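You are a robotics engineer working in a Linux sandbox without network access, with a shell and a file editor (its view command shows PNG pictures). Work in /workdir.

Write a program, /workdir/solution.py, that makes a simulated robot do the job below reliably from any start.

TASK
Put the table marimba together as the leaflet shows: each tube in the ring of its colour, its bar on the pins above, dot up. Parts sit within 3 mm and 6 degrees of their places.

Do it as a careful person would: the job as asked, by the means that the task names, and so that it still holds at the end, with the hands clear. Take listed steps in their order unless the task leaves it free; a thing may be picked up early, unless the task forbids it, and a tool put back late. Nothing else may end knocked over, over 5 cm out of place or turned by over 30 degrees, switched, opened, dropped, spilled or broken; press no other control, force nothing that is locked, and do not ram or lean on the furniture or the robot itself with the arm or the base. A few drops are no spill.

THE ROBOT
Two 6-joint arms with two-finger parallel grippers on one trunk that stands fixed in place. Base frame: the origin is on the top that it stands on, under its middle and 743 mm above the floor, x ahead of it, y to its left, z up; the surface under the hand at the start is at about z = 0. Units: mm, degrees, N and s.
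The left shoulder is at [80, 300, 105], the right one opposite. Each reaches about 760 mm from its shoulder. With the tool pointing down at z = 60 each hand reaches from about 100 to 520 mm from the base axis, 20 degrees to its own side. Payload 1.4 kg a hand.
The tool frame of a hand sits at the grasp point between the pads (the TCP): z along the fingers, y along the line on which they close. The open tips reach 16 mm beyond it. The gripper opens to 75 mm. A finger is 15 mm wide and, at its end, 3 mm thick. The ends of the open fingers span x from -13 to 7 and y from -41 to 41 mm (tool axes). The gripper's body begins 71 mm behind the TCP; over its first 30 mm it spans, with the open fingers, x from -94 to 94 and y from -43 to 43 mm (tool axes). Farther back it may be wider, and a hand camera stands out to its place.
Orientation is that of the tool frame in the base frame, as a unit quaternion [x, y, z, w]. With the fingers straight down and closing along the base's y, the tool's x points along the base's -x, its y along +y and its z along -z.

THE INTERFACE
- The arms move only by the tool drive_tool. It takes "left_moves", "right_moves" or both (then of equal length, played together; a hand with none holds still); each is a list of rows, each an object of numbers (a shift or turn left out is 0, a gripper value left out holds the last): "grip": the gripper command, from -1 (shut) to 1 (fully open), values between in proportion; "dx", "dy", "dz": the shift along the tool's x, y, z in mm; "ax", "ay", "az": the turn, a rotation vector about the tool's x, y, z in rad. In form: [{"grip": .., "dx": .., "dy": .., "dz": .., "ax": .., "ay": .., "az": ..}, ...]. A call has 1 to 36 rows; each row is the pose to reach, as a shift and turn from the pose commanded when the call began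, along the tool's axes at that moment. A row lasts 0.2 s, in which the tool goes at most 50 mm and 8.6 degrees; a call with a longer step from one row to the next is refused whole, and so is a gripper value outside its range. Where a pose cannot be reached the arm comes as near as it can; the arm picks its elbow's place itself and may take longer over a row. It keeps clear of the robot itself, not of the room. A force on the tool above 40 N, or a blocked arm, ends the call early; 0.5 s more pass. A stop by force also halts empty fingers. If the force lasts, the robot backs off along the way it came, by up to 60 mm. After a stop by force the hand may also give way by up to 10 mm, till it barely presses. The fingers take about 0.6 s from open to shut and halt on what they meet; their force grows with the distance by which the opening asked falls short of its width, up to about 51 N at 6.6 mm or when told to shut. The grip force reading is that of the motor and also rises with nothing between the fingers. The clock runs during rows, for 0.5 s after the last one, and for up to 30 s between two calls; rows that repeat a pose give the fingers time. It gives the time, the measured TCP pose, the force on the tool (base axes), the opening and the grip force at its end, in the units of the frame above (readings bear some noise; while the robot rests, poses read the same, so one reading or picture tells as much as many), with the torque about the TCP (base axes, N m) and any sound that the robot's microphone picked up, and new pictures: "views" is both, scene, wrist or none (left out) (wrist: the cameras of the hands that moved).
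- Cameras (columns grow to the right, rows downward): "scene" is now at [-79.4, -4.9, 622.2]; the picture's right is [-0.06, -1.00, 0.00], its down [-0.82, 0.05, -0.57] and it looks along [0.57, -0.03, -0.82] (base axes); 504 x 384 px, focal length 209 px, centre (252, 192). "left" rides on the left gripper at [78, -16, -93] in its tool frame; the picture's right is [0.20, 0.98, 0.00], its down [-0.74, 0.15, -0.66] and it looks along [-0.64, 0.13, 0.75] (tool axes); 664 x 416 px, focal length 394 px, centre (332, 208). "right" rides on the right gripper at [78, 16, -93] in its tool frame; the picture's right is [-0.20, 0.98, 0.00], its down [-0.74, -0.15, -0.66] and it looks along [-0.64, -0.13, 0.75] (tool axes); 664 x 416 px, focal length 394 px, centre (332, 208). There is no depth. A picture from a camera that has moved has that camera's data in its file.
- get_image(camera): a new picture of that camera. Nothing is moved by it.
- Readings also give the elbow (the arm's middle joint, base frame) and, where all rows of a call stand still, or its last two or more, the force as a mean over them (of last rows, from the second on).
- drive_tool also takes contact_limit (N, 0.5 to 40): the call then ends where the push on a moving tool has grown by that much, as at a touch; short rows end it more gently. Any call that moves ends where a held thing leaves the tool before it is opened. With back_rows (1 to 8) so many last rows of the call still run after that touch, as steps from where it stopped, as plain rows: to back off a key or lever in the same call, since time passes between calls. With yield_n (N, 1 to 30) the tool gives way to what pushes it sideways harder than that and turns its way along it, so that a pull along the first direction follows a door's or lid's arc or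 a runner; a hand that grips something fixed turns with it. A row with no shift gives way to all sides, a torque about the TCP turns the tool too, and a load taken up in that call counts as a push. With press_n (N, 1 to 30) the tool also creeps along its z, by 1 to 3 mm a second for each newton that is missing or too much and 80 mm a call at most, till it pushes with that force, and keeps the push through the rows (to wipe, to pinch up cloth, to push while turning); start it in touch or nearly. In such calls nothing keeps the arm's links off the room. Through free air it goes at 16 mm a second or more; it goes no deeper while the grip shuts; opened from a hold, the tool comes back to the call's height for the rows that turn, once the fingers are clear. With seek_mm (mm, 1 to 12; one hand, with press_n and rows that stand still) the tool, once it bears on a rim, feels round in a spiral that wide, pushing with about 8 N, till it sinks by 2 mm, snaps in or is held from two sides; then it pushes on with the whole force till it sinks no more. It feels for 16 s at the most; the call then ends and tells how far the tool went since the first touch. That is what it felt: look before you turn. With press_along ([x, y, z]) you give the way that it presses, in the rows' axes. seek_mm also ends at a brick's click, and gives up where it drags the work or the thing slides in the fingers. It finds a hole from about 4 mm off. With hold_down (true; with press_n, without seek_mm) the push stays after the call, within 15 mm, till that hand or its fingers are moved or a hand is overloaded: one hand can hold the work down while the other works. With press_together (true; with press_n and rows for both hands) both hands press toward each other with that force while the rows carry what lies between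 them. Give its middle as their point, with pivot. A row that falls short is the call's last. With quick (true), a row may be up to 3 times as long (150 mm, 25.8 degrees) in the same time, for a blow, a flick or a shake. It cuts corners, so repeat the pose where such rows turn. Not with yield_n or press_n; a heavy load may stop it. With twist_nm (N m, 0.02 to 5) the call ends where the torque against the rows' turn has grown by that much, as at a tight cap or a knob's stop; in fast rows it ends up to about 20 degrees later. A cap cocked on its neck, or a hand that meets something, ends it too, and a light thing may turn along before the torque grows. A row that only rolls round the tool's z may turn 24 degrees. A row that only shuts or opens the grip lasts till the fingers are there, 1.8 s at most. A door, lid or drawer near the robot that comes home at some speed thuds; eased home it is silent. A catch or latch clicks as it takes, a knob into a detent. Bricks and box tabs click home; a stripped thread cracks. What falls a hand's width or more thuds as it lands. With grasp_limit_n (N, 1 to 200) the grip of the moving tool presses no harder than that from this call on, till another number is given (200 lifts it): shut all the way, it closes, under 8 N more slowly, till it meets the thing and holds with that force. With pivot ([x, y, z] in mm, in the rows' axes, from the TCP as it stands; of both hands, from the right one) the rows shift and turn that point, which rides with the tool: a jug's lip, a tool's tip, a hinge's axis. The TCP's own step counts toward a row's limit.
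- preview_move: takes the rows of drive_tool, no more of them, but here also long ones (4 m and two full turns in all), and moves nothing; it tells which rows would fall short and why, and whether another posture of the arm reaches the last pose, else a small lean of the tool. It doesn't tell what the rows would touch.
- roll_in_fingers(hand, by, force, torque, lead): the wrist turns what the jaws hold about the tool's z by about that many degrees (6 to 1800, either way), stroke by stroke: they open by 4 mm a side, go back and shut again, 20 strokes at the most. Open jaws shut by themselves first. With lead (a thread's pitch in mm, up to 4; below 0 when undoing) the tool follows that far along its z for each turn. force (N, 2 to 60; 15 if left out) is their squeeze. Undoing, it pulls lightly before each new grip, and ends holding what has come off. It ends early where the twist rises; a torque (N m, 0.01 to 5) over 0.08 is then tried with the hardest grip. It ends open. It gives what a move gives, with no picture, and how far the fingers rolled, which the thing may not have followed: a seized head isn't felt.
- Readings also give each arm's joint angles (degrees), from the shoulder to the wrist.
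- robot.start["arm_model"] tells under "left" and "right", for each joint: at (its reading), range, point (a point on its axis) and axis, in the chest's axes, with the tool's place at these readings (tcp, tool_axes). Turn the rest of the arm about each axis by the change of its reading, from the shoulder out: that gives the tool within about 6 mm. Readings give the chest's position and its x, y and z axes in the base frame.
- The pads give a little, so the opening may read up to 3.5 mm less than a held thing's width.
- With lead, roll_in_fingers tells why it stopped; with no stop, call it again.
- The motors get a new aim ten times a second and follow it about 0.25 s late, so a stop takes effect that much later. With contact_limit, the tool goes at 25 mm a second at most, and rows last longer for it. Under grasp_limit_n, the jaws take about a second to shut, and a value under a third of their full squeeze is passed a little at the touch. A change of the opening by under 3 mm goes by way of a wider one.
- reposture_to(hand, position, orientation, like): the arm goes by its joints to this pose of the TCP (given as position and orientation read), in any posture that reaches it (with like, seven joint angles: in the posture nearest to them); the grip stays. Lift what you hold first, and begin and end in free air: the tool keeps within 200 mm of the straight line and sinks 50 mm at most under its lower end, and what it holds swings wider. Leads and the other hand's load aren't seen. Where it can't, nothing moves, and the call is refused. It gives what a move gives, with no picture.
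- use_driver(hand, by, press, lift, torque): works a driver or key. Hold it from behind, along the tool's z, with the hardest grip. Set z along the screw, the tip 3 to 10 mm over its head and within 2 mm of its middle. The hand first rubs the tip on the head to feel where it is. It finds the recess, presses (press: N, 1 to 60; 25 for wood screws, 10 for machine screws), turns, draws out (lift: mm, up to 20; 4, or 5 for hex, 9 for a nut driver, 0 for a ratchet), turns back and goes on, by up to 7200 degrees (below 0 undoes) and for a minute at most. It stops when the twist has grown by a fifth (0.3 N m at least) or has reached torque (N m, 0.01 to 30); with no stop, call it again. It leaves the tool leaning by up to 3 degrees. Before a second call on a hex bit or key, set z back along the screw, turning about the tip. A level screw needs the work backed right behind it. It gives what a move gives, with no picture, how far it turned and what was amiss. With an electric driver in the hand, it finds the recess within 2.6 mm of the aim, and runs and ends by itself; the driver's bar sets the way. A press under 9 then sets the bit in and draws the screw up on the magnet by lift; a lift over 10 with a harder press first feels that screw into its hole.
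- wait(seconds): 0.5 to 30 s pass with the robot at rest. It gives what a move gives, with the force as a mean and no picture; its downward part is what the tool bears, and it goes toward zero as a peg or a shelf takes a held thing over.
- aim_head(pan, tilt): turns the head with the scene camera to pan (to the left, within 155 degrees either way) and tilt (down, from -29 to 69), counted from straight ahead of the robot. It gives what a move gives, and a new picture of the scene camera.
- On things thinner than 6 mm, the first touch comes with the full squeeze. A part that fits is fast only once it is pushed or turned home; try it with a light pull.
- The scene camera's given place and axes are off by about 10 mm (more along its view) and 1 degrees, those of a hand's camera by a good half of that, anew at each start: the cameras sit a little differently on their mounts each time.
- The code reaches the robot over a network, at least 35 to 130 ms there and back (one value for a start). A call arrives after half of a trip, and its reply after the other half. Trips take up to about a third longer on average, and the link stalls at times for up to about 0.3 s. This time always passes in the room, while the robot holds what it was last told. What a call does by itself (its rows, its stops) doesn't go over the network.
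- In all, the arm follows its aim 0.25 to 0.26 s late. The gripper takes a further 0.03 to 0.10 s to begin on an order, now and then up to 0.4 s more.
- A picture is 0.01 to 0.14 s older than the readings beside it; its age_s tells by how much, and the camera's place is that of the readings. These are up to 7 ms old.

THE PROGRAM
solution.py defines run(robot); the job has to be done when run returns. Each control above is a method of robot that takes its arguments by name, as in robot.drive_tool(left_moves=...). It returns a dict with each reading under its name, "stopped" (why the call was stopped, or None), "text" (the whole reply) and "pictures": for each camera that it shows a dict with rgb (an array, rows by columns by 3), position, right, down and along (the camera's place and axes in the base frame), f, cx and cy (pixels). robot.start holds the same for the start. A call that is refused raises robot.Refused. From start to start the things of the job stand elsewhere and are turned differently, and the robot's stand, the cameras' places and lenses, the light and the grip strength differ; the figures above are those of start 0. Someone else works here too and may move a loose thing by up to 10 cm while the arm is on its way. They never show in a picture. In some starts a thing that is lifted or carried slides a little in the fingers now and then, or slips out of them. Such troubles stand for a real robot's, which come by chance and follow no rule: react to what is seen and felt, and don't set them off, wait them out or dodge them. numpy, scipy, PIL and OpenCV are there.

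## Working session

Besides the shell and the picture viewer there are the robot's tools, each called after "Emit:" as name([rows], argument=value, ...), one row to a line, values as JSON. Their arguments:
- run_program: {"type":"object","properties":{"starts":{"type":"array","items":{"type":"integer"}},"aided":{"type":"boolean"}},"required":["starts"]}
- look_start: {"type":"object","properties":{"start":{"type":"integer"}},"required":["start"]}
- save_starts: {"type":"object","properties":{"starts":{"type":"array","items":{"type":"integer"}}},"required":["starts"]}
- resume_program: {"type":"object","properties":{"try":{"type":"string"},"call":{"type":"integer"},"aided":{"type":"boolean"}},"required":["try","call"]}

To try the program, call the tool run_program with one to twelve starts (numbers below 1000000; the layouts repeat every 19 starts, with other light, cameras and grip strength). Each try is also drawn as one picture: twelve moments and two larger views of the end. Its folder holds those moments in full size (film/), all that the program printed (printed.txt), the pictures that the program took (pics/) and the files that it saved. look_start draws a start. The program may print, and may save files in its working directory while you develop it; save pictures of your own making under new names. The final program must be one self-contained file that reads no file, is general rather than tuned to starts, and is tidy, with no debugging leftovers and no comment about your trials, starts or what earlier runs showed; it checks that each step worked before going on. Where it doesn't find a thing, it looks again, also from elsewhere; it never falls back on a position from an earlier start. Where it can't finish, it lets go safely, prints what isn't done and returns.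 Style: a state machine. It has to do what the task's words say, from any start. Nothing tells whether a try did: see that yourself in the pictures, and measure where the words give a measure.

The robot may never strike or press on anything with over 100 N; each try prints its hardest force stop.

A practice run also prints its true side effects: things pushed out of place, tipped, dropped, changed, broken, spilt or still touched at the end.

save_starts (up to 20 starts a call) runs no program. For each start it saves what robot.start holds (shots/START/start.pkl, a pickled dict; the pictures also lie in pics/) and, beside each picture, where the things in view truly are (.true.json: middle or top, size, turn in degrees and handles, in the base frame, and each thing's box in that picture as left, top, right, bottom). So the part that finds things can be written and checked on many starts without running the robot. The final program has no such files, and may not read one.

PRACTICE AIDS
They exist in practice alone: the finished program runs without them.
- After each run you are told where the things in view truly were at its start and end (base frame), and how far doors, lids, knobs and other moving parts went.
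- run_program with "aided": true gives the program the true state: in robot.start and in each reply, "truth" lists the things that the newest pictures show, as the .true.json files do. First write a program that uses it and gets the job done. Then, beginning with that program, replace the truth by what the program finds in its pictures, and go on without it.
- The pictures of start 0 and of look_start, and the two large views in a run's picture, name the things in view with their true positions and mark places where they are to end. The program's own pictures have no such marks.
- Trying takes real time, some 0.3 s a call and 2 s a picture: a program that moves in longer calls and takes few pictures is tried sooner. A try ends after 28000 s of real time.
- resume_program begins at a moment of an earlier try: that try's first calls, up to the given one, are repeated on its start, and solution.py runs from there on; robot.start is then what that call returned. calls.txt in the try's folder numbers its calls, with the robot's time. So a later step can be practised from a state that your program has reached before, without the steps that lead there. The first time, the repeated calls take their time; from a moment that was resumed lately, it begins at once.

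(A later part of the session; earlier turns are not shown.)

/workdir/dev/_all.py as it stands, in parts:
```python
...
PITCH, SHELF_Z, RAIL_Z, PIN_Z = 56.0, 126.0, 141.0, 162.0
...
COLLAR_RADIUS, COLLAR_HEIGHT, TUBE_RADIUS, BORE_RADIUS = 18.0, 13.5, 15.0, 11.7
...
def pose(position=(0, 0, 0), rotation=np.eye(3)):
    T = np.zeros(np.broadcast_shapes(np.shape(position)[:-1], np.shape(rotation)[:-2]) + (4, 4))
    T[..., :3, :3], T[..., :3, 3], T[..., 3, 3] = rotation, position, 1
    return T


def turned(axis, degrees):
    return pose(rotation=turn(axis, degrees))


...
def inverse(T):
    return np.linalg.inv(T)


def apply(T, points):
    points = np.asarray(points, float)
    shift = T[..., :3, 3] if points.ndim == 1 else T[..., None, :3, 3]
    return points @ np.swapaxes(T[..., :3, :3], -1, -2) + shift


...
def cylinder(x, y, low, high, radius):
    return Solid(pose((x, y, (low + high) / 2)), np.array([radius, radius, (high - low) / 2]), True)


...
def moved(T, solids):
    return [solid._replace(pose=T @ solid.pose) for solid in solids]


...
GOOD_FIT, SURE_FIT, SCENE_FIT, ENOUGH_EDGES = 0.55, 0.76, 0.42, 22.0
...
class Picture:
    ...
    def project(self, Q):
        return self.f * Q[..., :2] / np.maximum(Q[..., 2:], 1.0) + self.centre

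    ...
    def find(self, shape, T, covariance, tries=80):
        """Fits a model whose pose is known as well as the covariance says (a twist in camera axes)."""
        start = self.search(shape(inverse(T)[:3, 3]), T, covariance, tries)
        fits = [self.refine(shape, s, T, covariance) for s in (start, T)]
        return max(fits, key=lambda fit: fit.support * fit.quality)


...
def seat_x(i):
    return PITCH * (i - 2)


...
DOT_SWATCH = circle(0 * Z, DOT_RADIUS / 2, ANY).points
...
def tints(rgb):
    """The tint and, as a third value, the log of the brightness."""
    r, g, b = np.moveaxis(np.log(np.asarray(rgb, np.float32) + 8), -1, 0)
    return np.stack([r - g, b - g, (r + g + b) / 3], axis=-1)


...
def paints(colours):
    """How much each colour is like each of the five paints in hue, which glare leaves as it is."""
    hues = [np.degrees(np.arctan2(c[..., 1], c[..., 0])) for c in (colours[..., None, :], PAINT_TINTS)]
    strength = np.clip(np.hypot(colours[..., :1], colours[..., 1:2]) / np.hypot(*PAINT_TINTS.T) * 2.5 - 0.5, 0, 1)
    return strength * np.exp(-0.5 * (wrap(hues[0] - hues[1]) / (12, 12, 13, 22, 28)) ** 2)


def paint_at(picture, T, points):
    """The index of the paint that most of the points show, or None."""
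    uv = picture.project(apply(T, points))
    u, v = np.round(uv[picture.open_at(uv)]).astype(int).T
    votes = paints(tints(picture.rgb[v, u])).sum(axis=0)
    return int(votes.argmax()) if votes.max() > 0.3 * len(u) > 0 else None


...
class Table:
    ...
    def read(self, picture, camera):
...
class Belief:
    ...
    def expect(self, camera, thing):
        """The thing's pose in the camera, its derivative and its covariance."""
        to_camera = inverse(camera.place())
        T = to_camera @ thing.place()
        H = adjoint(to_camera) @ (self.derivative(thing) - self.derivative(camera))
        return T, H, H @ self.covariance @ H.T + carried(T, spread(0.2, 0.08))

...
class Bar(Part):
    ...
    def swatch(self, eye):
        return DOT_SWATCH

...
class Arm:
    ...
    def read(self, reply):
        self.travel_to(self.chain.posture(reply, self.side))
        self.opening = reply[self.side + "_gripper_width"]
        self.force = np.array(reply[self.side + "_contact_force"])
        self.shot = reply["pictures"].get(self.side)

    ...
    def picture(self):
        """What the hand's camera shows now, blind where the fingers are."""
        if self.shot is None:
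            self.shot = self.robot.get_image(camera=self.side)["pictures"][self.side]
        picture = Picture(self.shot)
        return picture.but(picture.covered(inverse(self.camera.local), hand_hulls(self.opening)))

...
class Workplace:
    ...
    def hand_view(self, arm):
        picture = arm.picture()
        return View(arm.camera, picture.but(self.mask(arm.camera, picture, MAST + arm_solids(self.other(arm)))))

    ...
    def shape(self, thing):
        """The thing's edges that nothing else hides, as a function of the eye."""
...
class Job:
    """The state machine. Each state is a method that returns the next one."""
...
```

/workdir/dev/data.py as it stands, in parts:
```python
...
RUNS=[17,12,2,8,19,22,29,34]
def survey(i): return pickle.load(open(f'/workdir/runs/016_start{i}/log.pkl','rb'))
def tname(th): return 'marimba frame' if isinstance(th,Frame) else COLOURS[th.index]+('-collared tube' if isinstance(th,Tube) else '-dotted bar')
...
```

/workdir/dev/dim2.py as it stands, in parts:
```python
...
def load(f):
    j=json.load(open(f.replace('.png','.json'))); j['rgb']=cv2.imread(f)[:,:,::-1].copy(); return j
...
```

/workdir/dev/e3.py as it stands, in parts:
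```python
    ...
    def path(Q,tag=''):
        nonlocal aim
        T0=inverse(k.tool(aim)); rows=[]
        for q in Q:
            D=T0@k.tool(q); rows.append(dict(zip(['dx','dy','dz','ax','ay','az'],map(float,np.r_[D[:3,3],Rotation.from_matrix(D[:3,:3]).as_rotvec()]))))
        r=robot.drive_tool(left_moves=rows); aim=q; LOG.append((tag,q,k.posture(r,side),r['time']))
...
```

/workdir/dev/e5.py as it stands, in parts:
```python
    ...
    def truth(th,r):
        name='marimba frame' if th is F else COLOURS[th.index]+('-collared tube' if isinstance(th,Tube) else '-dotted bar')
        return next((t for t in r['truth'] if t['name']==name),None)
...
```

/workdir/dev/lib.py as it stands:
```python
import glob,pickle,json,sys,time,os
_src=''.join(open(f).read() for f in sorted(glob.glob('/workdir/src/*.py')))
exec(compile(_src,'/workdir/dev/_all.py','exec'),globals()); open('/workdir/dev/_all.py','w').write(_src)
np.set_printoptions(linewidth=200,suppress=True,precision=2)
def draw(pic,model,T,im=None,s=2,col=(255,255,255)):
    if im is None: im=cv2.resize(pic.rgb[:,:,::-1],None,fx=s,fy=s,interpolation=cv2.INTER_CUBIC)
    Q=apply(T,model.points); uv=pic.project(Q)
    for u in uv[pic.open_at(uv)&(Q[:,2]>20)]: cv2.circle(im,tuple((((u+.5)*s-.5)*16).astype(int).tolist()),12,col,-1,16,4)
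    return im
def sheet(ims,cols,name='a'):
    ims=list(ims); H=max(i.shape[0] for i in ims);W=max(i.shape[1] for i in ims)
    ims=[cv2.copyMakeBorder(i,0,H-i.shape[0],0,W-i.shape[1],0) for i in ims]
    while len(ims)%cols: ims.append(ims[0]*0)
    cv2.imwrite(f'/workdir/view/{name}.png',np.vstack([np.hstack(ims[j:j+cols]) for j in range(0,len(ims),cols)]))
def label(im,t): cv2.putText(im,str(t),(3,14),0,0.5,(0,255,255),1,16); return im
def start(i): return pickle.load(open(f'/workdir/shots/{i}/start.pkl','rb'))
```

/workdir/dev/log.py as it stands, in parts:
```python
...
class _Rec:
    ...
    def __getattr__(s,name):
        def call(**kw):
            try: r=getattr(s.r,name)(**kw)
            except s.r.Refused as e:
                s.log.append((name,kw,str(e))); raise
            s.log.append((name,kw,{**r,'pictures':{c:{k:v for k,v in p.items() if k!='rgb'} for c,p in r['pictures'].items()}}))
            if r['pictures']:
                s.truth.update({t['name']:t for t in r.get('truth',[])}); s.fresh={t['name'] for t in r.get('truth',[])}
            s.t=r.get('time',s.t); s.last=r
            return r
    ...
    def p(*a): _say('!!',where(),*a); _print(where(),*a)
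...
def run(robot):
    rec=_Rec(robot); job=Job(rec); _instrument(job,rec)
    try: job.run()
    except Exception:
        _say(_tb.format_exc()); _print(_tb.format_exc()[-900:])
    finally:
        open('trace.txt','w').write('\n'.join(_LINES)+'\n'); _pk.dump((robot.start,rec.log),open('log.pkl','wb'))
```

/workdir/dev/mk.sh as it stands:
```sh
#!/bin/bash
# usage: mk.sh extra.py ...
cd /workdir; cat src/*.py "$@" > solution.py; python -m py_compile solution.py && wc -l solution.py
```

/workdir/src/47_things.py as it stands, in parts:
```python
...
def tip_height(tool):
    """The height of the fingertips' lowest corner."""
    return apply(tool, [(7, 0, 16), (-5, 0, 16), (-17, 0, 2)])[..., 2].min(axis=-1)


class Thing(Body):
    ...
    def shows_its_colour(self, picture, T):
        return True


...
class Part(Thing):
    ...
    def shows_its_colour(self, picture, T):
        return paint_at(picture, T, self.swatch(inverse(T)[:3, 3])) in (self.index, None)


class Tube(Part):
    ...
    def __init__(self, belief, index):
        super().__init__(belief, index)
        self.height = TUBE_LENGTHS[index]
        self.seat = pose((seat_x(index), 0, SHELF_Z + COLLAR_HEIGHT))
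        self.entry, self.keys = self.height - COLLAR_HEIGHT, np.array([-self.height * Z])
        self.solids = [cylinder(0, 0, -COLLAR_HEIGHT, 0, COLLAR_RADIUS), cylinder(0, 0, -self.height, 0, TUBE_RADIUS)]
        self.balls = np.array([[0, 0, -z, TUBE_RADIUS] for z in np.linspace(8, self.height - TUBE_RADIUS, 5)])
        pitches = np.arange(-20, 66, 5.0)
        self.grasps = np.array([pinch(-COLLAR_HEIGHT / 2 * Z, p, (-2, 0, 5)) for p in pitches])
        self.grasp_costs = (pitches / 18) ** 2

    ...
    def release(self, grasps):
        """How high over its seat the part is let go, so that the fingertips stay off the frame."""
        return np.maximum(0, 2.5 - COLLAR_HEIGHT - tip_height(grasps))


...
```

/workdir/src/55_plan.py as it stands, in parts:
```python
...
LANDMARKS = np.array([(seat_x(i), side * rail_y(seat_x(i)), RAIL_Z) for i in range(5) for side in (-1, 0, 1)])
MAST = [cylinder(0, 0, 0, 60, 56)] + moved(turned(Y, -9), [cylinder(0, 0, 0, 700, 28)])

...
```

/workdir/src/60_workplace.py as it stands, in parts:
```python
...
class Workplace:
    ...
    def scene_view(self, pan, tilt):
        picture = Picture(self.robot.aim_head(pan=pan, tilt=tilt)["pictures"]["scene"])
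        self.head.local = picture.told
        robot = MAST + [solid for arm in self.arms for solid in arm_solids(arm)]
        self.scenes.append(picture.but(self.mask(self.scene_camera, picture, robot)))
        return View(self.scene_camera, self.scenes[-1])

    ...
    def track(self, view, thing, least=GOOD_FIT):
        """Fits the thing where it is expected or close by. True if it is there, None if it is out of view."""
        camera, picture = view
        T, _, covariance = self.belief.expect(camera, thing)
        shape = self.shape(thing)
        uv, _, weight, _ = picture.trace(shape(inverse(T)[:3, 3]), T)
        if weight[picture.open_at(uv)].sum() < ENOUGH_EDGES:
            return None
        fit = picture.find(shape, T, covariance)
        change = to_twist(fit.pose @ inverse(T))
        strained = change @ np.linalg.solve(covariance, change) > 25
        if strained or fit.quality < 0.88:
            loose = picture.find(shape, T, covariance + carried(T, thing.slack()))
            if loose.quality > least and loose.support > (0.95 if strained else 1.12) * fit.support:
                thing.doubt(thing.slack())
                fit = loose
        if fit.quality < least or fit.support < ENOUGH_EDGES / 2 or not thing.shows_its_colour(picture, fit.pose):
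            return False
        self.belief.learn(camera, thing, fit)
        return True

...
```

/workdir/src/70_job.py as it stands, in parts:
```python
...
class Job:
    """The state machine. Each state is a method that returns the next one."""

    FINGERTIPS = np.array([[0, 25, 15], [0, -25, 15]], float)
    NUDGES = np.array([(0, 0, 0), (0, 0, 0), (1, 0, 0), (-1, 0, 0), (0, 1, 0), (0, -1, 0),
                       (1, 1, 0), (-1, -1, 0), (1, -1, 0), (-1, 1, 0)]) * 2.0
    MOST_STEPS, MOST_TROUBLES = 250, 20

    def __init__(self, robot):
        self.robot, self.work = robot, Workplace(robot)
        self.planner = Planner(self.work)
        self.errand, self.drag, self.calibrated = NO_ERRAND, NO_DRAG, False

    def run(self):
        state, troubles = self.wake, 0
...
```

View /workdir/runs/017_start13/film.png

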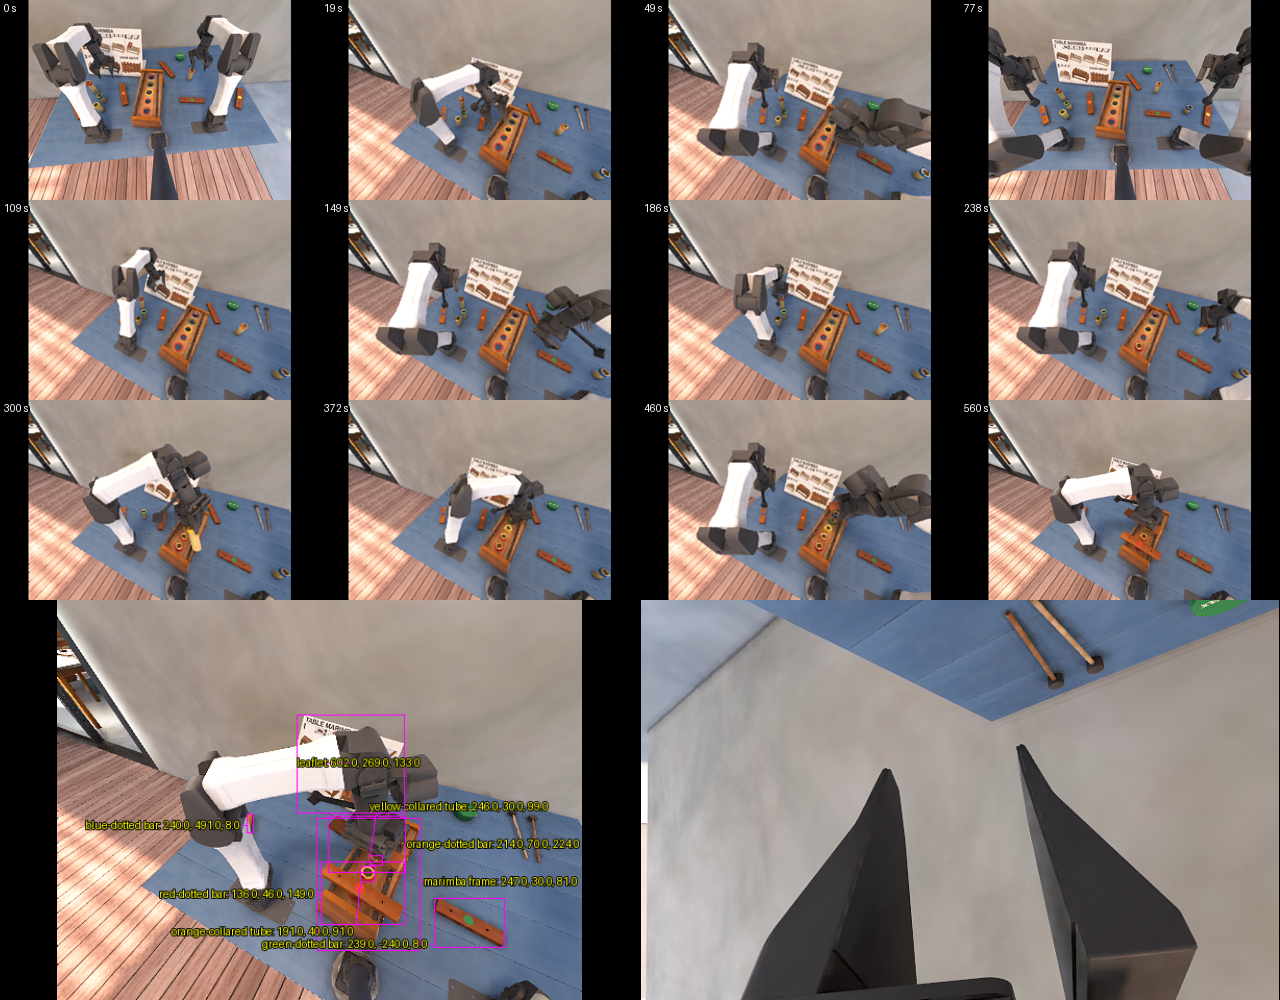

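```bash
cd /workdir && ls runs/017_start13/pics | tail -5; cat > dev/rp.py <<'EOF'
from lib import *
from PIL import Image
class Done(BaseException): pass
class Replay:
    """Plays back a logged run; stops with Done when the calls differ or n is reached."""
    class Refused(Exception): pass
    def __init__(s,run,upto=10**9):
        s.dir=glob.glob(f'/workdir/runs/{run}*')[0]; s.start,s.log=pickle.load(open(s.dir+'/log.pkl','rb')); s.n=0; s.upto=upto
        s.truth={t['name']:t for t in s.start.get('truth',[])}
        s.files=sorted(glob.glob(s.dir+'/pics/*.png')); s.files=[f for f in s.files if not os.path.basename(f).startswith('000')]; s.k=0
    def __getattr__(s,name):
        def call(**kw):
            if s.n>=min(s.upto,len(s.log)): raise Done('end')
            n,k,r=s.log[s.n]
            if n!=name: raise Done(f'differs at {s.n}: {n} vs {name}')
            s.n+=1
            if isinstance(r,str): raise s.Refused(r)
            r=dict(r); r['pictures']={c:{**p,'rgb':s.rgb(s.n,c)} for c,p in r['pictures'].items()}
            s.truth.update({t['name']:t for t in r.get('truth',[])}); s.last=r
            return r
        return call
    def rgb(s,n,c):
        i=sum(len(r['pictures']) for _,_,r in s.log[:n-1] if not isinstance(r,str))
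        return np.array(Image.open(sorted(s.files,key=lambda f:int(os.path.basename(f).split('_')[0]))[i]).convert('RGB'))
def replay(run,upto,hook=None):
    """The job as it stood when it was about to make call upto+1."""
    R=Replay(run,upto); job=Job(R)
    if hook: hook(job,R)
    try: job.run()
    except Done as e: print('replay:',e,R.n)
    return job,R
def overlay(w,view,things,s=2):
    im=None
    for th in things:
        T=w.belief.expect(view.camera,th)[0]; im=draw(view.picture,w.shape(th)(inverse(T)[:3,3]),T,im,s)
    return im
EOF
cat > dev/r1.py <<'EOF'
from rp import *
job,R=replay('017_start13',198); w=job.work; arm=job.errand.arm; v=w.hand_view(arm); p=arm.load
T,_,C=w.belief.expect(v.camera,p); f=v.picture.find(w.shape(p),T,C); print(f.quality,f.support,paint_at(v.picture,f.pose,p.swatch(0)))
uv=v.picture.project(apply(f.pose,DOT_SWATCH)).astype(int); c=v.picture.rgb[uv[:,1],uv[:,0]]; print(c.mean(0),tints(c).mean(0),paints(tints(c)).mean(0))
sheet([overlay(w,v,[p,w.frame])],1)
EOF
cd dev; time python r1.py
```

```text
272_left.png
274_left.json
274_left.png
276_left.json
276_left.png
The red tube is in place.
The orange tube is in place.
The yellow tube is in place.
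The green tube is in place.
The blue tube is in place.
The red bar is in place.
seat: the orange bar has shifted in the fingers
replay: end 198
0.8364532273885171 88.6733759206981 0
[97.31 56.25 44.86] [ 0.49 -0.2   4.26] [0.42 0.12 0.   0.   0.  ]
real	1m4.273s
user	1m6.093s
sys	0m1.827s
```

View /workdir/view/a.png

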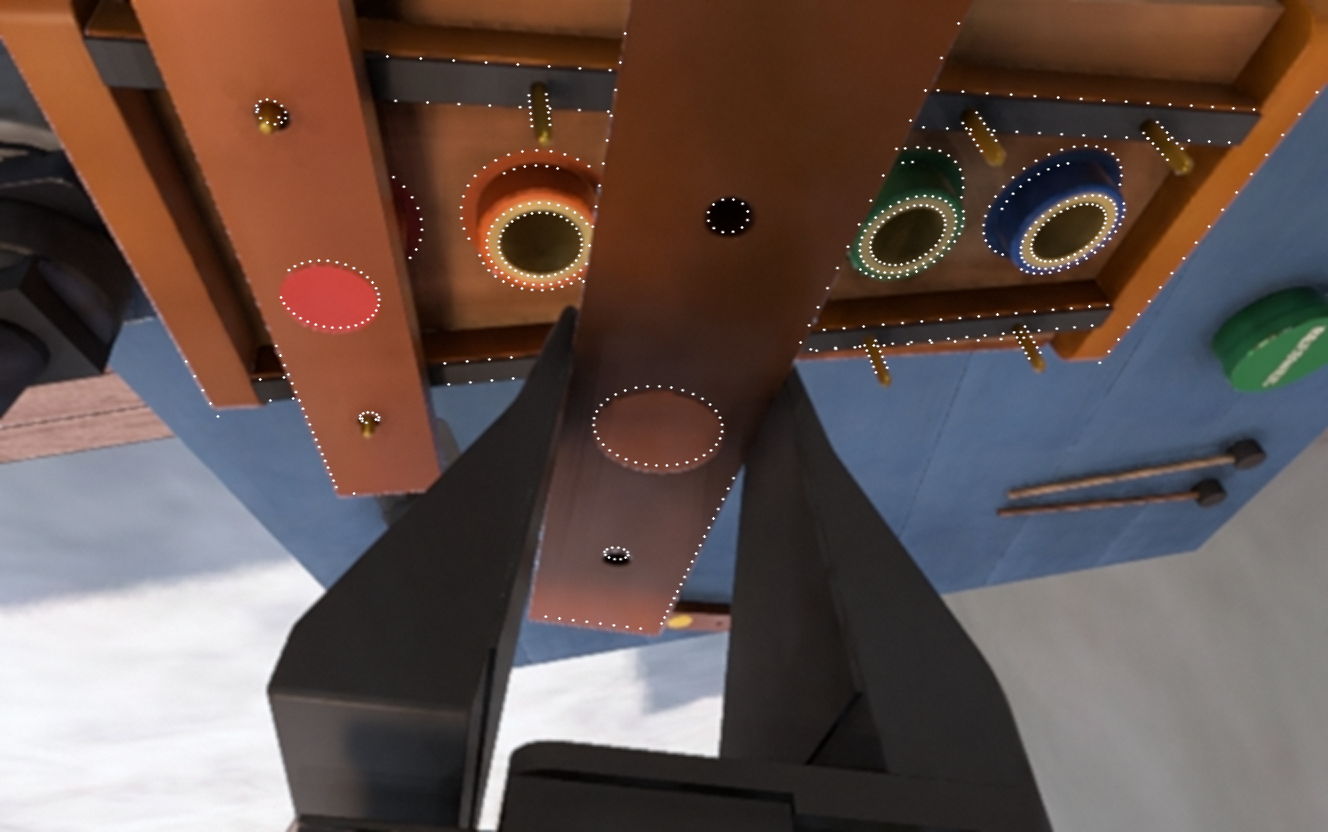

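```bash
cd /workdir/dev && cat > r2.py <<'EOF'
from rp import *
job,R=replay('017_start13',4); w=job.work
ims=[]
for p in w.scenes:
    im=p.rgb[:,:,::-1].copy(); im[p.blind>0]//=2; ims.append(im); print(p.told[:3,3])
sheet(ims,2)
EOF
python r2.py
```

```text
replay: end 4
[-79.2   0.1 622.3]
[-76.7  39.  637.4]
```

View /workdir/view/a.png

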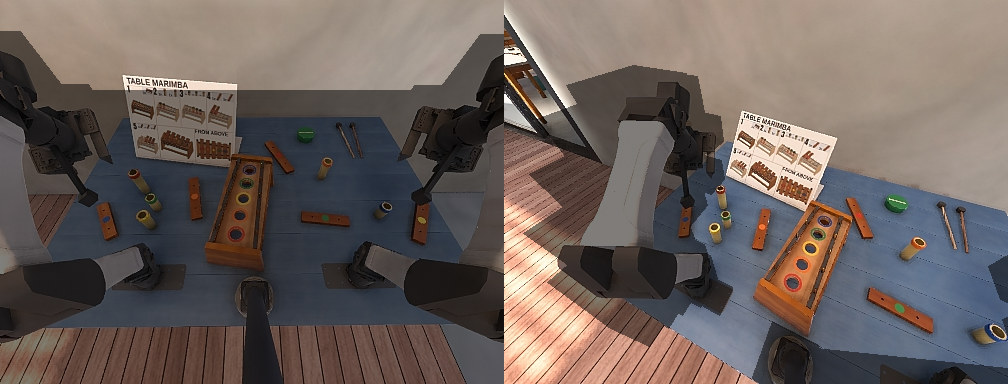

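```bash
cd /workdir && python - <<'EOF'
import re
def sub(f,a,b,n=1):
    s=open('src/'+f).read(); assert s.count(a)>=1,(f,a); open('src/'+f,'w').write(s.replace(a,b) if n==0 else s.replace(a,b,n))
sub('55_plan.py','MAST = [cylinder(0, 0, 0, 60, 56)] + moved(turned(Y, -9), [cylinder(0, 0, 0, 700, 28)])','MAST = [cylinder(0, 0, 0, 60, 56)] + moved(turned(Y, -9), [cylinder(0, 0, 0, 420, 28), cylinder(0, 0, 420, 700, 28)])')
sub('60_workplace.py','robot = MAST + [solid','robot = MAST[:-1] + [solid')
sub('47_things.py','pose((seat_x(index), 0, SHELF_Z + COLLAR_HEIGHT))','pose((seat_x(index), 0, SHELF_Z + 12.2))')
sub('47_things.py','self.entry, self.keys = self.height - COLLAR_HEIGHT,','self.entry, self.keys = self.height - 12.2,')
sub('47_things.py','2.5 - COLLAR_HEIGHT - tip_height(grasps)','2.5 - 12.2 - tip_height(grasps)')
sub('60_workplace.py','''        if fit.quality < least or fit.support < ENOUGH_EDGES / 2 or not thing.shows_its_colour(picture, fit.pose):
            return False
''','''        if fit.quality < least or fit.support < ENOUGH_EDGES / 2:
            return False
        if np.linalg.norm(fit.pose[:3, 3] - T[:3, 3]) > 25 and not thing.shows_its_colour(picture, fit.pose):
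            return False
''')
EOF
cat > dev/sub.py <<'EOF'
def sub(f,a,b):
    import glob
    p=glob.glob(f'/workdir/src/{f}*')[0]; s=open(p).read(); assert s.count(a)==1,(f,s.count(a),a); open(p,'w').write(s.replace(a,b))
EOF
sed -i 's/MOST_STEPS, MOST_TROUBLES = 250, 20/MOST_STEPS, MOST_TROUBLES = 250, 6/' src/70_job.py; dev/mk.sh dev/log.py
```

```text
2001 solution.py
```

Emit:
run_program(starts=[9,2,3,10,11,15], aided=true)

```text
start 9: the program ran to its end; ended at 1096 s after 238 calls; force stops 0; side effects: none; picture: runs/018_start9/film.png
truly, at the start (base frame, mm): marimba frame middle [251.0, 77.0, 81.0], turned 175.0 degrees; red-dotted bar middle [377.0, -227.0, 8.0], turned 79.0 degrees; orange-collared tube middle [143.0, -86.0, 47.0], turned -134.0 degrees; orange-dotted bar middle [242.0, 222.0, 8.0], turned -97.0 degrees; yellow-collared tube middle [121.0, 524.0, 40.0], turned -112.0 degrees; yellow-dotted bar middle [342.0, -351.0, 8.0], turned -107.0 degrees; green-dotted bar middle [190.0, -367.0, 8.0], turned -3.0 degrees; blue-collared tube middle [379.0, -473.0, 31.0], turned -62.0 degrees; blue-dotted bar middle [269.0, 335.0, 8.0], turned 61.0 degrees; leaflet middle [602.0, 420.0, 133.0], turned -99.0 degrees; beeswax tin lid middle [610.0, -190.0, 27.0], turned -90.0 degrees; beeswax tin middle [610.0, -190.0, 15.0], turned -90.0 degrees; marimba mallet middle [590.0, -370.0, 11.0], turned -86.0 degrees; marimba mallet middle [590.0, -420.0, 11.0], turned -95.0 degrees
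truly, at the end (base frame, mm): marimba frame middle [251.0, 77.0, 81.0], turned 175.0 degrees; red-collared tube middle [362.0, 67.0, 85.0], turned -36.0 degrees; red-dotted bar middle [377.0, -227.0, 8.0], turned 79.0 degrees; orange-collared tube middle [307.0, 71.0, 91.0], turned -143.0 degrees; orange-dotted bar middle [242.0, 222.0, 8.0], turned -97.0 degrees; yellow-dotted bar middle [342.0, -351.0, 8.0], turned -107.0 degrees; green-collared tube middle [256.0, 438.0, 35.0], turned -49.0 degrees; green-dotted bar middle [190.0, -367.0, 8.0], turned -3.0 degrees; blue-collared tube middle [379.0, -473.0, 31.0], turned -62.0 degrees; blue-dotted bar middle [269.0, 335.0, 8.0], turned 61.0 degrees
[33 209s] search: not found: yellow tube
[91 430s] The red tube is in place.
[117 482s] The orange tube is in place.
[126 507s] seat: the left arm was stopped: stopped in row 11 (left hand): the held thing left the tool; the commanded pose is now the measured one
[150 638s] search: not found: yellow tube
[174 762s] search: the frame is not where it was
[196 880s] search: not found: yellow tube
[219 997s] search: not found: yellow tube
[238 1096s] search: not found: yellow tube
[238 1096s] Not in place: yellow tube, green tube, blue tube, red bar, orange bar, yellow bar, green bar, blue bar

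start 2: the program ran to its end; ended at 1130 s after 260 calls; force stops 0; side effects: none; picture: runs/018_start2/film.png
truly, at the start (base frame, mm): marimba frame middle [336.0, -14.0, 81.0], turned -89.0 degrees; red-collared tube middle [205.0, 0.0, 53.0], turned -118.0 degrees; red-dotted bar middle [117.0, -102.0, 8.0], turned -20.0 degrees; orange-collared tube middle [252.0, -574.0, 47.0], turned -155.0 degrees; orange-dotted bar middle [393.0, 202.0, 8.0], turned 94.0 degrees; yellow-collared tube middle [367.0, 266.0, 40.0], turned 55.0 degrees; yellow-dotted bar middle [344.0, -408.0, 8.0], turned 14.0 degrees; green-collared tube middle [196.0, 261.0, 35.0], turned 130.0 degrees; green-dotted bar middle [482.0, -271.0, 8.0], turned -131.0 degrees; blue-dotted bar middle [323.0, 469.0, 8.0], turned 50.0 degrees; leaflet middle [632.0, 389.0, 133.0], turned -90.0 degrees; beeswax tin lid middle [660.0, -240.0, 27.0], turned -90.0 degrees; beeswax tin middle [660.0, -240.0, 15.0], turned -90.0 degrees; marimba mallet middle [640.0, -420.0, 11.0], turned -86.0 degrees; marimba mallet middle [640.0, -470.0, 11.0], turned -95.0 degrees
truly, at the end (base frame, mm): marimba frame middle [336.0, -14.0, 81.0], turned -89.0 degrees; red-dotted bar middle [117.0, -102.0, 8.0], turned -20.0 degrees; orange-dotted bar middle [393.0, 202.0, 8.0], turned 94.0 degrees; yellow-collared tube middle [336.0, -13.0, 99.0], turned 27.0 degrees; yellow-dotted bar middle [344.0, -408.0, 8.0], turned 14.0 degrees; green-collared tube middle [337.0, -70.0, 103.0], turned 52.0 degrees; green-dotted bar middle [482.0, -271.0, 8.0], turned -131.0 degrees; blue-collared tube middle [306.0, -445.0, 17.0], turned 175.0 degrees; blue-dotted bar middle [323.0,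 469.0, 8.0], turned 50.0 degrees; leaflet middle [632.0, 389.0, 133.0], turned -90.0 degrees
[48 216s] The red tube is in place.
[69 265s] The orange tube is in place.
[93 320s] The yellow tube is in place.
[120 381s] The green tube is in place.
[131 409s] seat: the right arm was stopped: stopped in row 13 (right hand): the held thing left the tool; the commanded pose is now the measured one
[156 554s] search: not found: blue tube
[177 682s] search: not found: blue tube
[200 815s] search: not found: blue tube
[220 925s] search: not found: blue tube
[240 1032s] search: not found: blue tube
[260 1130s] search: not found: blue tube
[260 1130s] Not in place: blue tube, red bar, orange bar, yellow bar, green bar, blue bar

start 3: the program ran to its end; ended at 908 s after 153 calls; force stops 0; side effects: none; picture: runs/018_start3/film.png
truly, at the start (base frame, mm): marimba frame middle [289.0, 115.0, 81.0], turned 89.0 degrees; red-collared tube middle [58.0, 574.0, 53.0], turned 97.0 degrees; red-dotted bar middle [415.0, -96.0, 8.0], turned 91.0 degrees; orange-collared tube middle [467.0, -1.0, 47.0], turned -105.0 degrees; orange-dotted bar middle [226.0, 362.0, 8.0], turned 73.0 degrees; yellow-collared tube middle [393.0, 337.0, 40.0], turned 75.0 degrees; yellow-dotted bar middle [79.0, -142.0, 8.0], turned 53.0 degrees; green-collared tube middle [210.0, 525.0, 35.0], turned 150.0 degrees; green-dotted bar middle [347.0, -293.0, 8.0], turned 103.0 degrees; blue-collared tube middle [274.0, -145.0, 31.0], turned -158.0 degrees; blue-dotted bar middle [320.0, 525.0, 8.0], turned -24.0 degrees; leaflet middle [676.0, 394.0, 133.0], turned -91.0 degrees; marimba mallet middle [640.0, -270.0, 11.0], turned -95.0 degrees; marimba mallet middle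 [640.0, -220.0, 11.0], turned -86.0 degrees; beeswax tin lid middle [660.0, -40.0, 27.0], turned -90.0 degrees; beeswax tin middle [660.0, -40.0, 15.0], turned -90.0 degrees
truly, at the end (base frame, mm): marimba frame middle [289.0, 115.0, 81.0], turned 89.0 degrees; red-collared tube middle [58.0, 574.0, 53.0], turned 97.0 degrees; red-dotted bar middle [415.0, -96.0, 8.0], turned 91.0 degrees; orange-collared tube middle [467.0, -1.0, 47.0], turned -105.0 degrees; yellow-collared tube middle [393.0, 337.0, 40.0], turned 75.0 degrees; yellow-dotted bar middle [79.0, -142.0, 8.0], turned 53.0 degrees; green-collared tube middle [210.0, 525.0, 35.0], turned 150.0 degrees; green-dotted bar middle [347.0, -293.0, 8.0], turned 103.0 degrees; blue-collared tube middle [274.0, -145.0, 31.0], turned -158.0 degrees; blue-dotted bar middle [320.0, 525.0, 8.0], turned -24.0 degrees
[21 130s] search: the frame is not where it was
[41 252s] search: not found: red tube, green tube
[64 394s] search: not found: red tube
[86 522s] search: not found: red tube
[106 640s] search: not found: red tube
[129 773s] search: not found: red tube
[153 908s] search: not found: red tube
[153 908s] Not in place: red tube, orange tube, yellow tube, green tube, blue tube, red bar, orange bar, yellow bar, green bar, blue bar

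start 10: the program ran to its end; ended at 911 s after 157 calls; force stops 0; side effects: none; picture: runs/018_start10/film.png
truly, at the start (base frame, mm): marimba frame middle [333.0, 160.0, 81.0], turned -177.0 degrees; red-collared tube middle [481.0, 545.0, 53.0], turned -132.0 degrees; red-dotted bar middle [155.0, -138.0, 8.0], turned 36.0 degrees; orange-collared tube middle [481.0, -146.0, 47.0], turned -9.0 degrees; orange-dotted bar middle [311.0, 513.0, 8.0], turned 139.0 degrees; yellow-collared tube middle [354.0, 663.0, 40.0], turned 108.0 degrees; yellow-dotted bar middle [413.0, -350.0, 8.0], turned 90.0 degrees; green-collared tube middle [158.0, 440.0, 35.0], turned -68.0 degrees; green-dotted bar middle [160.0, 24.0, 8.0], turned 84.0 degrees; blue-collared tube middle [400.0, -59.0, 31.0], turned -169.0 degrees; blue-dotted bar middle [371.0, 354.0, 8.0], turned -134.0 degrees; marimba mallet middle [640.0, -270.0, 11.0], turned -95.0 degrees; marimba mallet middle [640.0, -220.0, 11.0], turned -86.0 degrees; beeswax tin lid middle [660.0, -40.0, 27.0], turned -90.0 degrees; beeswax tin middle [660.0, -40.0, 15.0], turned -90.0 degrees
truly, at the end (base frame, mm): marimba frame middle [333.0, 160.0, 81.0], turned -177.0 degrees; red-collared tube middle [481.0, 545.0, 53.0], turned -132.0 degrees; red-dotted bar middle [155.0, -138.0, 8.0], turned 36.0 degrees; orange-collared tube middle [481.0, -146.0, 47.0], turned -9.0 degrees; orange-dotted bar middle [311.0, 513.0, 8.0], turned 139.0 degrees; yellow-collared tube middle [354.0, 663.0, 40.0], turned 108.0 degrees; yellow-dotted bar middle [413.0, -350.0, 8.0], turned 90.0 degrees; green-collared tube middle [158.0, 440.0, 35.0], turned -68.0 degrees; green-dotted bar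 middle [160.0, 24.0, 8.0], turned 84.0 degrees
[31 198s] search: not found: yellow tube
[51 320s] search: not found: yellow tube
[71 444s] search: not found: yellow tube
[93 567s] search: not found: yellow tube
[111 666s] search: not found: yellow tube
[135 794s] search: not found: yellow tube
[157 911s] search: not found: yellow tube
[157 911s] Not in place: red tube, orange tube, yellow tube, green tube, blue tube, red bar, orange bar, yellow bar, green bar, blue bar

start 11: the program ran to its end; ended at 803 s after 291 calls; force stops 0; side effects: mb frame is still touched; picture: runs/018_start11/film.png
truly, at the start (base frame, mm): marimba frame middle [319.0, 69.0, 81.0], turned -102.0 degrees; red-dotted bar middle [520.0, -28.0, 8.0], turned -25.0 degrees; orange-collared tube middle [323.0, -231.0, 47.0], turned 118.0 degrees; orange-dotted bar middle [446.0, 364.0, 8.0], turned -93.0 degrees; yellow-collared tube middle [165.0, 269.0, 40.0], turned 25.0 degrees; yellow-dotted bar middle [77.0, -134.0, 8.0], turned -41.0 degrees; green-collared tube middle [284.0, 300.0, 35.0], turned 70.0 degrees; green-dotted bar middle [287.0, -147.0, 8.0], turned -86.0 degrees; blue-collared tube middle [203.0, -376.0, 31.0], turned 105.0 degrees; blue-dotted bar middle [155.0, 440.0, 8.0], turned -176.0 degrees; leaflet middle [685.0, 422.0, 133.0], turned -85.0 degrees; marimba mallet middle [640.0, -320.0, 11.0], turned -86.0 degrees; beeswax tin lid middle [660.0, -140.0, 27.0], turned -90.0 degrees; beeswax tin middle [660.0, -140.0, 15.0], turned -90.0 degrees; marimba mallet middle [640.0, -370.0, 11.0], turned -95.0 degrees
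truly, at the end (base frame, mm): marimba frame middle [319.0, 69.0, 81.0], turned -102.0 degrees; red-dotted bar middle [342.0, 179.0, 149.0], turned 78.0 degrees; orange-dotted bar middle [331.0, 124.0, 149.0], turned -102.0 degrees; yellow-dotted bar middle [319.0, 69.0, 149.0], turned 78.0 degrees; green-dotted bar middle [287.0, -147.0, 8.0], turned -86.0 degrees; blue-dotted bar middle [155.0, 440.0, 8.0], turned -176.0 degrees; beeswax tin lid middle [660.0, -140.0, 27.0], turned -90.0 degrees; beeswax tin middle [660.0, -140.0, 15.0], turned -90.0 degrees
[43 162s] The red tube is in place.
[66 216s] The orange tube is in place.
[91 277s] The yellow tube is in place.
[119 341s] The green tube is in place.
[142 395s] The blue tube is in place.
[185 519s] The red bar is in place.
[207 569s] The orange bar is in place.
[231 625s] The yellow bar is in place.
[236 639s] fetch: the fingers do not get around the green bar
[245 665s] fetch: the fingers do not get around the green bar
[254 692s] fetch: the fingers do not get around the green bar
[263 719s] fetch: the fingers do not get around the green bar
[272 745s] fetch: the fingers do not get around the green bar
[281 773s] fetch: the fingers do not get around the green bar
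[291 803s] fetch: the fingers do not get around the green bar
[291 803s] Not in place: green bar, blue bar

start 15: the program ran to its end; ended at 960 s after 332 calls; force stops 0; side effects: none; picture: runs/018_start15/film.png
truly, at the start (base frame, mm): marimba frame middle [260.0, -42.0, 81.0], turned -44.0 degrees; red-collared tube middle [173.0, 200.0, 53.0], turned -57.0 degrees; red-dotted bar middle [400.0, -547.0, 8.0], turned -55.0 degrees; orange-collared tube middle [163.0, -512.0, 47.0], turned -130.0 degrees; orange-dotted bar middle [442.0, 234.0, 8.0], turned -103.0 degrees; yellow-collared tube middle [252.0, 228.0, 40.0], turned 75.0 degrees; yellow-dotted bar middle [253.0, -343.0, 8.0], turned -89.0 degrees; green-collared tube middle [305.0, 400.0, 35.0], turned -22.0 degrees; green-dotted bar middle [493.0, -217.0, 8.0], turned 13.0 degrees; blue-dotted bar middle [324.0, 511.0, 8.0], turned -143.0 degrees; beeswax tin lid middle [660.0, -240.0, 27.0], turned -90.0 degrees; leaflet middle [682.0, 219.0, 133.0], turned -93.0 degrees; beeswax tin middle [660.0, -240.0, 15.0], turned -90.0 degrees; marimba mallet middle [640.0, -420.0, 11.0], turned -86.0 degrees
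truly, at the end (base frame, mm): marimba frame middle [260.0, -42.0, 81.0], turned -44.0 degrees; red-dotted bar middle [180.0, 37.0, 149.0], turned -44.0 degrees; orange-collared tube middle [220.0, -2.0, 91.0], turned -22.0 degrees; orange-dotted bar middle [221.0, -3.0, 149.0], turned 136.0 degrees; yellow-dotted bar middle [259.0, -42.0, 149.0], turned -44.0 degrees; green-dotted bar middle [300.0, -80.0, 149.0], turned 136.0 degrees; blue-dotted bar middle [342.0, -119.0, 149.0], turned 136.0 degrees
[30 197s] search: not found: orange tube
[73 373s] The red tube is in place.
[99 430s] The orange tube is in place.
[123 485s] The yellow tube is in place.
[149 546s] The green tube is in place.
[176 602s] The blue tube is in place.
[203 660s] The red bar is in place.
[232 723s] The orange bar is in place.
[255 776s] The yellow bar is in place.
[281 831s] The green bar is in place.
[330 948s] The blue bar is in place.
[332 960s] The marimba is put together.
```

```bash
cd /workdir; grep -c . runs/018*/trace.txt; sed -n '/fetch yellow tube/,/search/p' runs/018_start9/trace.txt | head -20;  sed -n '/fetch blue tube/,/search/p' runs/018_start2/trace.txt | head -20; grep -h "!!" runs/018_start15/trace.txt | head -3; sed -n '/green bar is in/,$p' runs/018_start15/trace.txt | cut -c1-110; cat > dev/calls.py <<'EOF'
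from rp import *
R=Replay(sys.argv[1]); a,b=int(sys.argv[2]),int(sys.argv[3])
for i in range(a,b+1):
    n,kw,r=R.log[i-1]
    if isinstance(r,str): print(i,n,r); continue
    s='left' if 'left_moves' in kw or kw.get('camera')=='left' else 'right'
    print(i,n,s,len(kw.get(s+'_moves',[])),f"t{r['time']:.1f}",np.array(r[s+'_position']),'F',np.array(r[s+'_contact_force']),'w',r[s+'_gripper_width'],'g',r[s+'_gripper_force'],r['stopped'] or '',[l for l in r['text'].split('\n') if 'sound' in l.lower() or 'thud' in l.lower()] or '')
EOF
cd dev; python calls.py 018_start9 120 128;  python calls.py 018_start2 125 133
```

```text
runs/018_start10/trace.txt:279
runs/018_start11/trace.txt:255
runs/018_start15/trace.txt:278
runs/018_start2/trace.txt:320
runs/018_start3/trace.txt:271
runs/018_start9/trace.txt:345
[117 482s] fetch yellow tube left cost 4.0 pitch 15 seat
     [118 492s] track frame None  err [ 2.9  0.9 -0.5] yaw 0.6
     [118 492s] track yellow tube True q 1.00 s 99 err [-2.7  1.  -0.4]
     [118 492s] track green tube True q 1.00 s 94 err [-1.4  2.1 -0.1]
     [119 495s] track yellow tube True q 1.00 s 104 err [-2.7  0.9 -0.3]
     [121 497s] track yellow tube True q 1.00 s 124 err [-2.7  0.9 -0.3]
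[125 503s] seat
!! [126 507s] seat: the left arm was stopped: stopped in row 11 (left hand): the held thing left the tool; the commanded pose is now the measured one
[126 507s] recover
[129 512s] survey
     [131 515s] track frame True q 0.73 s 113 err [ 2.9  1.  -0.5] yaw 0.6
[131 515s] choose
[131 515s] search
[120 381s] fetch blue tube right cost 4.2 pitch 15 seat
     [122 392s] track frame None  err [ 3.2  1.  -0.3] yaw 0.5
     [122 392s] track blue tube True q 0.98 s 70 err [ 4.4 -0.8  0. ]
     [122 392s] track yellow bar True q 1.00 s 89 err [ 4.8 -1.1 -0.6] yaw -0.1
     [123 395s] track blue tube True q 0.98 s 99 err [ 4.3 -0.9  0.2]
     [126 398s] track blue tube True q 0.98 s 119 err [ 4.3 -0.8  0.2]
[130 405s] seat
!! [131 409s] seat: the right arm was stopped: stopped in row 13 (right hand): the held thing left the tool; the commanded pose is now the measured one
[131 409s] recover
[134 414s] survey
     [136 418s] track frame True q 0.70 s 98 err [ 3.1  0.6 -0.3] yaw 0.5
[136 418s] choose
[136 418s] search
!! [30 197s] search: not found: orange tube
!! [73 373s] The red tube is in place.
!! [99 430s] The orange tube is in place.
!! [281 831s] The green bar is in place.
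[281 831s] choose
[281 831s] survey
     [283 839s] track frame True q 0.79 s 68 err [-10.4  -2.3  -0.4] yaw -0.4
[283 839s] choose
[283 839s] fetch blue bar left cost 5.8 pitch 0 spot [340. 210.]
     [284 851s] track frame None  err [-10.4  -2.3  -0.4] yaw -0.4
     [284 851s] track blue bar True q 1.00 s 99 err [-7.5 -1.4 -0.6] yaw -0.4
     [285 854s] track blue bar True q 0.97 s 110 err [-7.9 -1.5 -0.6] yaw -0.4
     [288 857s] track blue bar True q 0.95 s 130 err [-8.1 -1.5 -0.6] yaw -0.4
[292 863s] set_down
     [293 863s] track blue bar True q 0.80 s 90 err [-7.7 -2.9  0.4] yaw -0.7
     [294 870s] track blue bar True q 0.80 s 89 err [-9.4 -3.4 -1.5] yaw -0.7
     [301 881s] track blue bar True q 0.98 s 114 err [-8.7 -2.6 -0.5] yaw -0.0
[301 881s] choose
[301 881s] fetch blue bar right cost 5.9 pitch 35 seat
     [303 895s] track frame None  err [-10.1  -3.2  -0.3] yaw -0.4
     [303 895s] track blue bar True q 1.00 s 86 err [-8.7 -2.5 -0.6] yaw 0.1
     [304 899s] track blue bar True q 0.94 s 85 err [-8.6 -2.7 -0.6] yaw -0.0
     [307 902s] track blue bar True q 0.93 s 92 err [-8.7 -2.5 -0.7] yaw -0.0
[312 911s] seat
     [313 918s] track blue bar True q 0.78 s 70 err [-10.2  -4.5   1.6] yaw 22.5
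     [313 918s] track frame True q 0.75 s 130 err [-10.1  -3.3  -0.3] yaw -0.4
     [314 923s] track blue bar True q 0.75 s 67 err [-11.8  -4.3   0. ] yaw 0.6
     [314 923s] track frame True q 0.84 s 52 err [-10.1  -3.3  -0.3] yaw -0.4
     [320 931s] track blue bar True q 0.80 s 70 err [-11.4  -4.2   0.4] yaw 0.5
     [320 931s] track frame True q 0.67 s 50 err [-10.1  -3.3  -0.3] yaw -0.4
[330 948s] verify
     [330 948s] track frame True q 0.66 s 82 err [-10.1  -3.3  -0.3] yaw -0.5
     [330 948s] track blue bar True q 0.94 s 85 err [-11.1  -4.5  -0.6] yaw -0.9
!! [330 948s] The blue bar is in place.
[330 948s] choose
[330 948s] inspect
     [331 954s] track frame True q 0.91 s 178 err [-10.2  -3.3  -0.3] yaw -0.5
     [331 954s] track orange bar True q 0.91 s 91 err [-10.4  -3.4  -0.2] yaw -0.0
     [331 954s] track yellow bar True q 0.90 s 98 err [-9.9 -3.6 -0.8] yaw -0.6
     [331 954s] track green bar True q 0.91 s 85 err [-10.   -4.2  -0.6] yaw -0.8
     [331 954s] track blue bar True q 0.91 s 73 err [-11.2  -4.3  -0.4] yaw -0.9
!! [332 960s] The marimba is put together.
120 drive_tool left 5 t496.7 [113.  523.7 107.2] F [ 0.6 -1.2  0.8] w 57.8 g 0.1  
125 drive_tool right 4 t398.4 [ 248.5 -426.5   79.7] F [-0.1 -1.   0.8] w 58.1 g 0.2  Traceback (most recent call last):
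  File "/workdir/dev/calls.py", line 7, in <module>
    print(i,n,s,len(kw.get(s+'_moves',[])),f"t{r['time']:.1f}",np.array(r[s+'_position']),'F',np.array(r[s+'_contact_force']),'w',r[s+'_gripper_width'],'g',r[s+'_gripper_force'],r['stopped'] or '',[l for l in r['text'].split('\n') if 'sound' in l.lower() or 'thud' in l.lower()] or '')
                                               ~^^^^^^^^
KeyError: 'time'
Traceback (most recent call last):
  File "/workdir/dev/calls.py", line 7, in <module>
    print(i,n,s,len(kw.get(s+'_moves',[])),f"t{r['time']:.1f}",np.array(r[s+'_position']),'F',np.array(r[s+'_contact_force']),'w',r[s+'_gripper_width'],'g',r[s+'_gripper_force'],r['stopped'] or '',[l for l in r['text'].split('\n') if 'sound' in l.lower() or 'thud' in l.lower()] or '')
                                               ~^^^^^^^^
KeyError: 'time'
```

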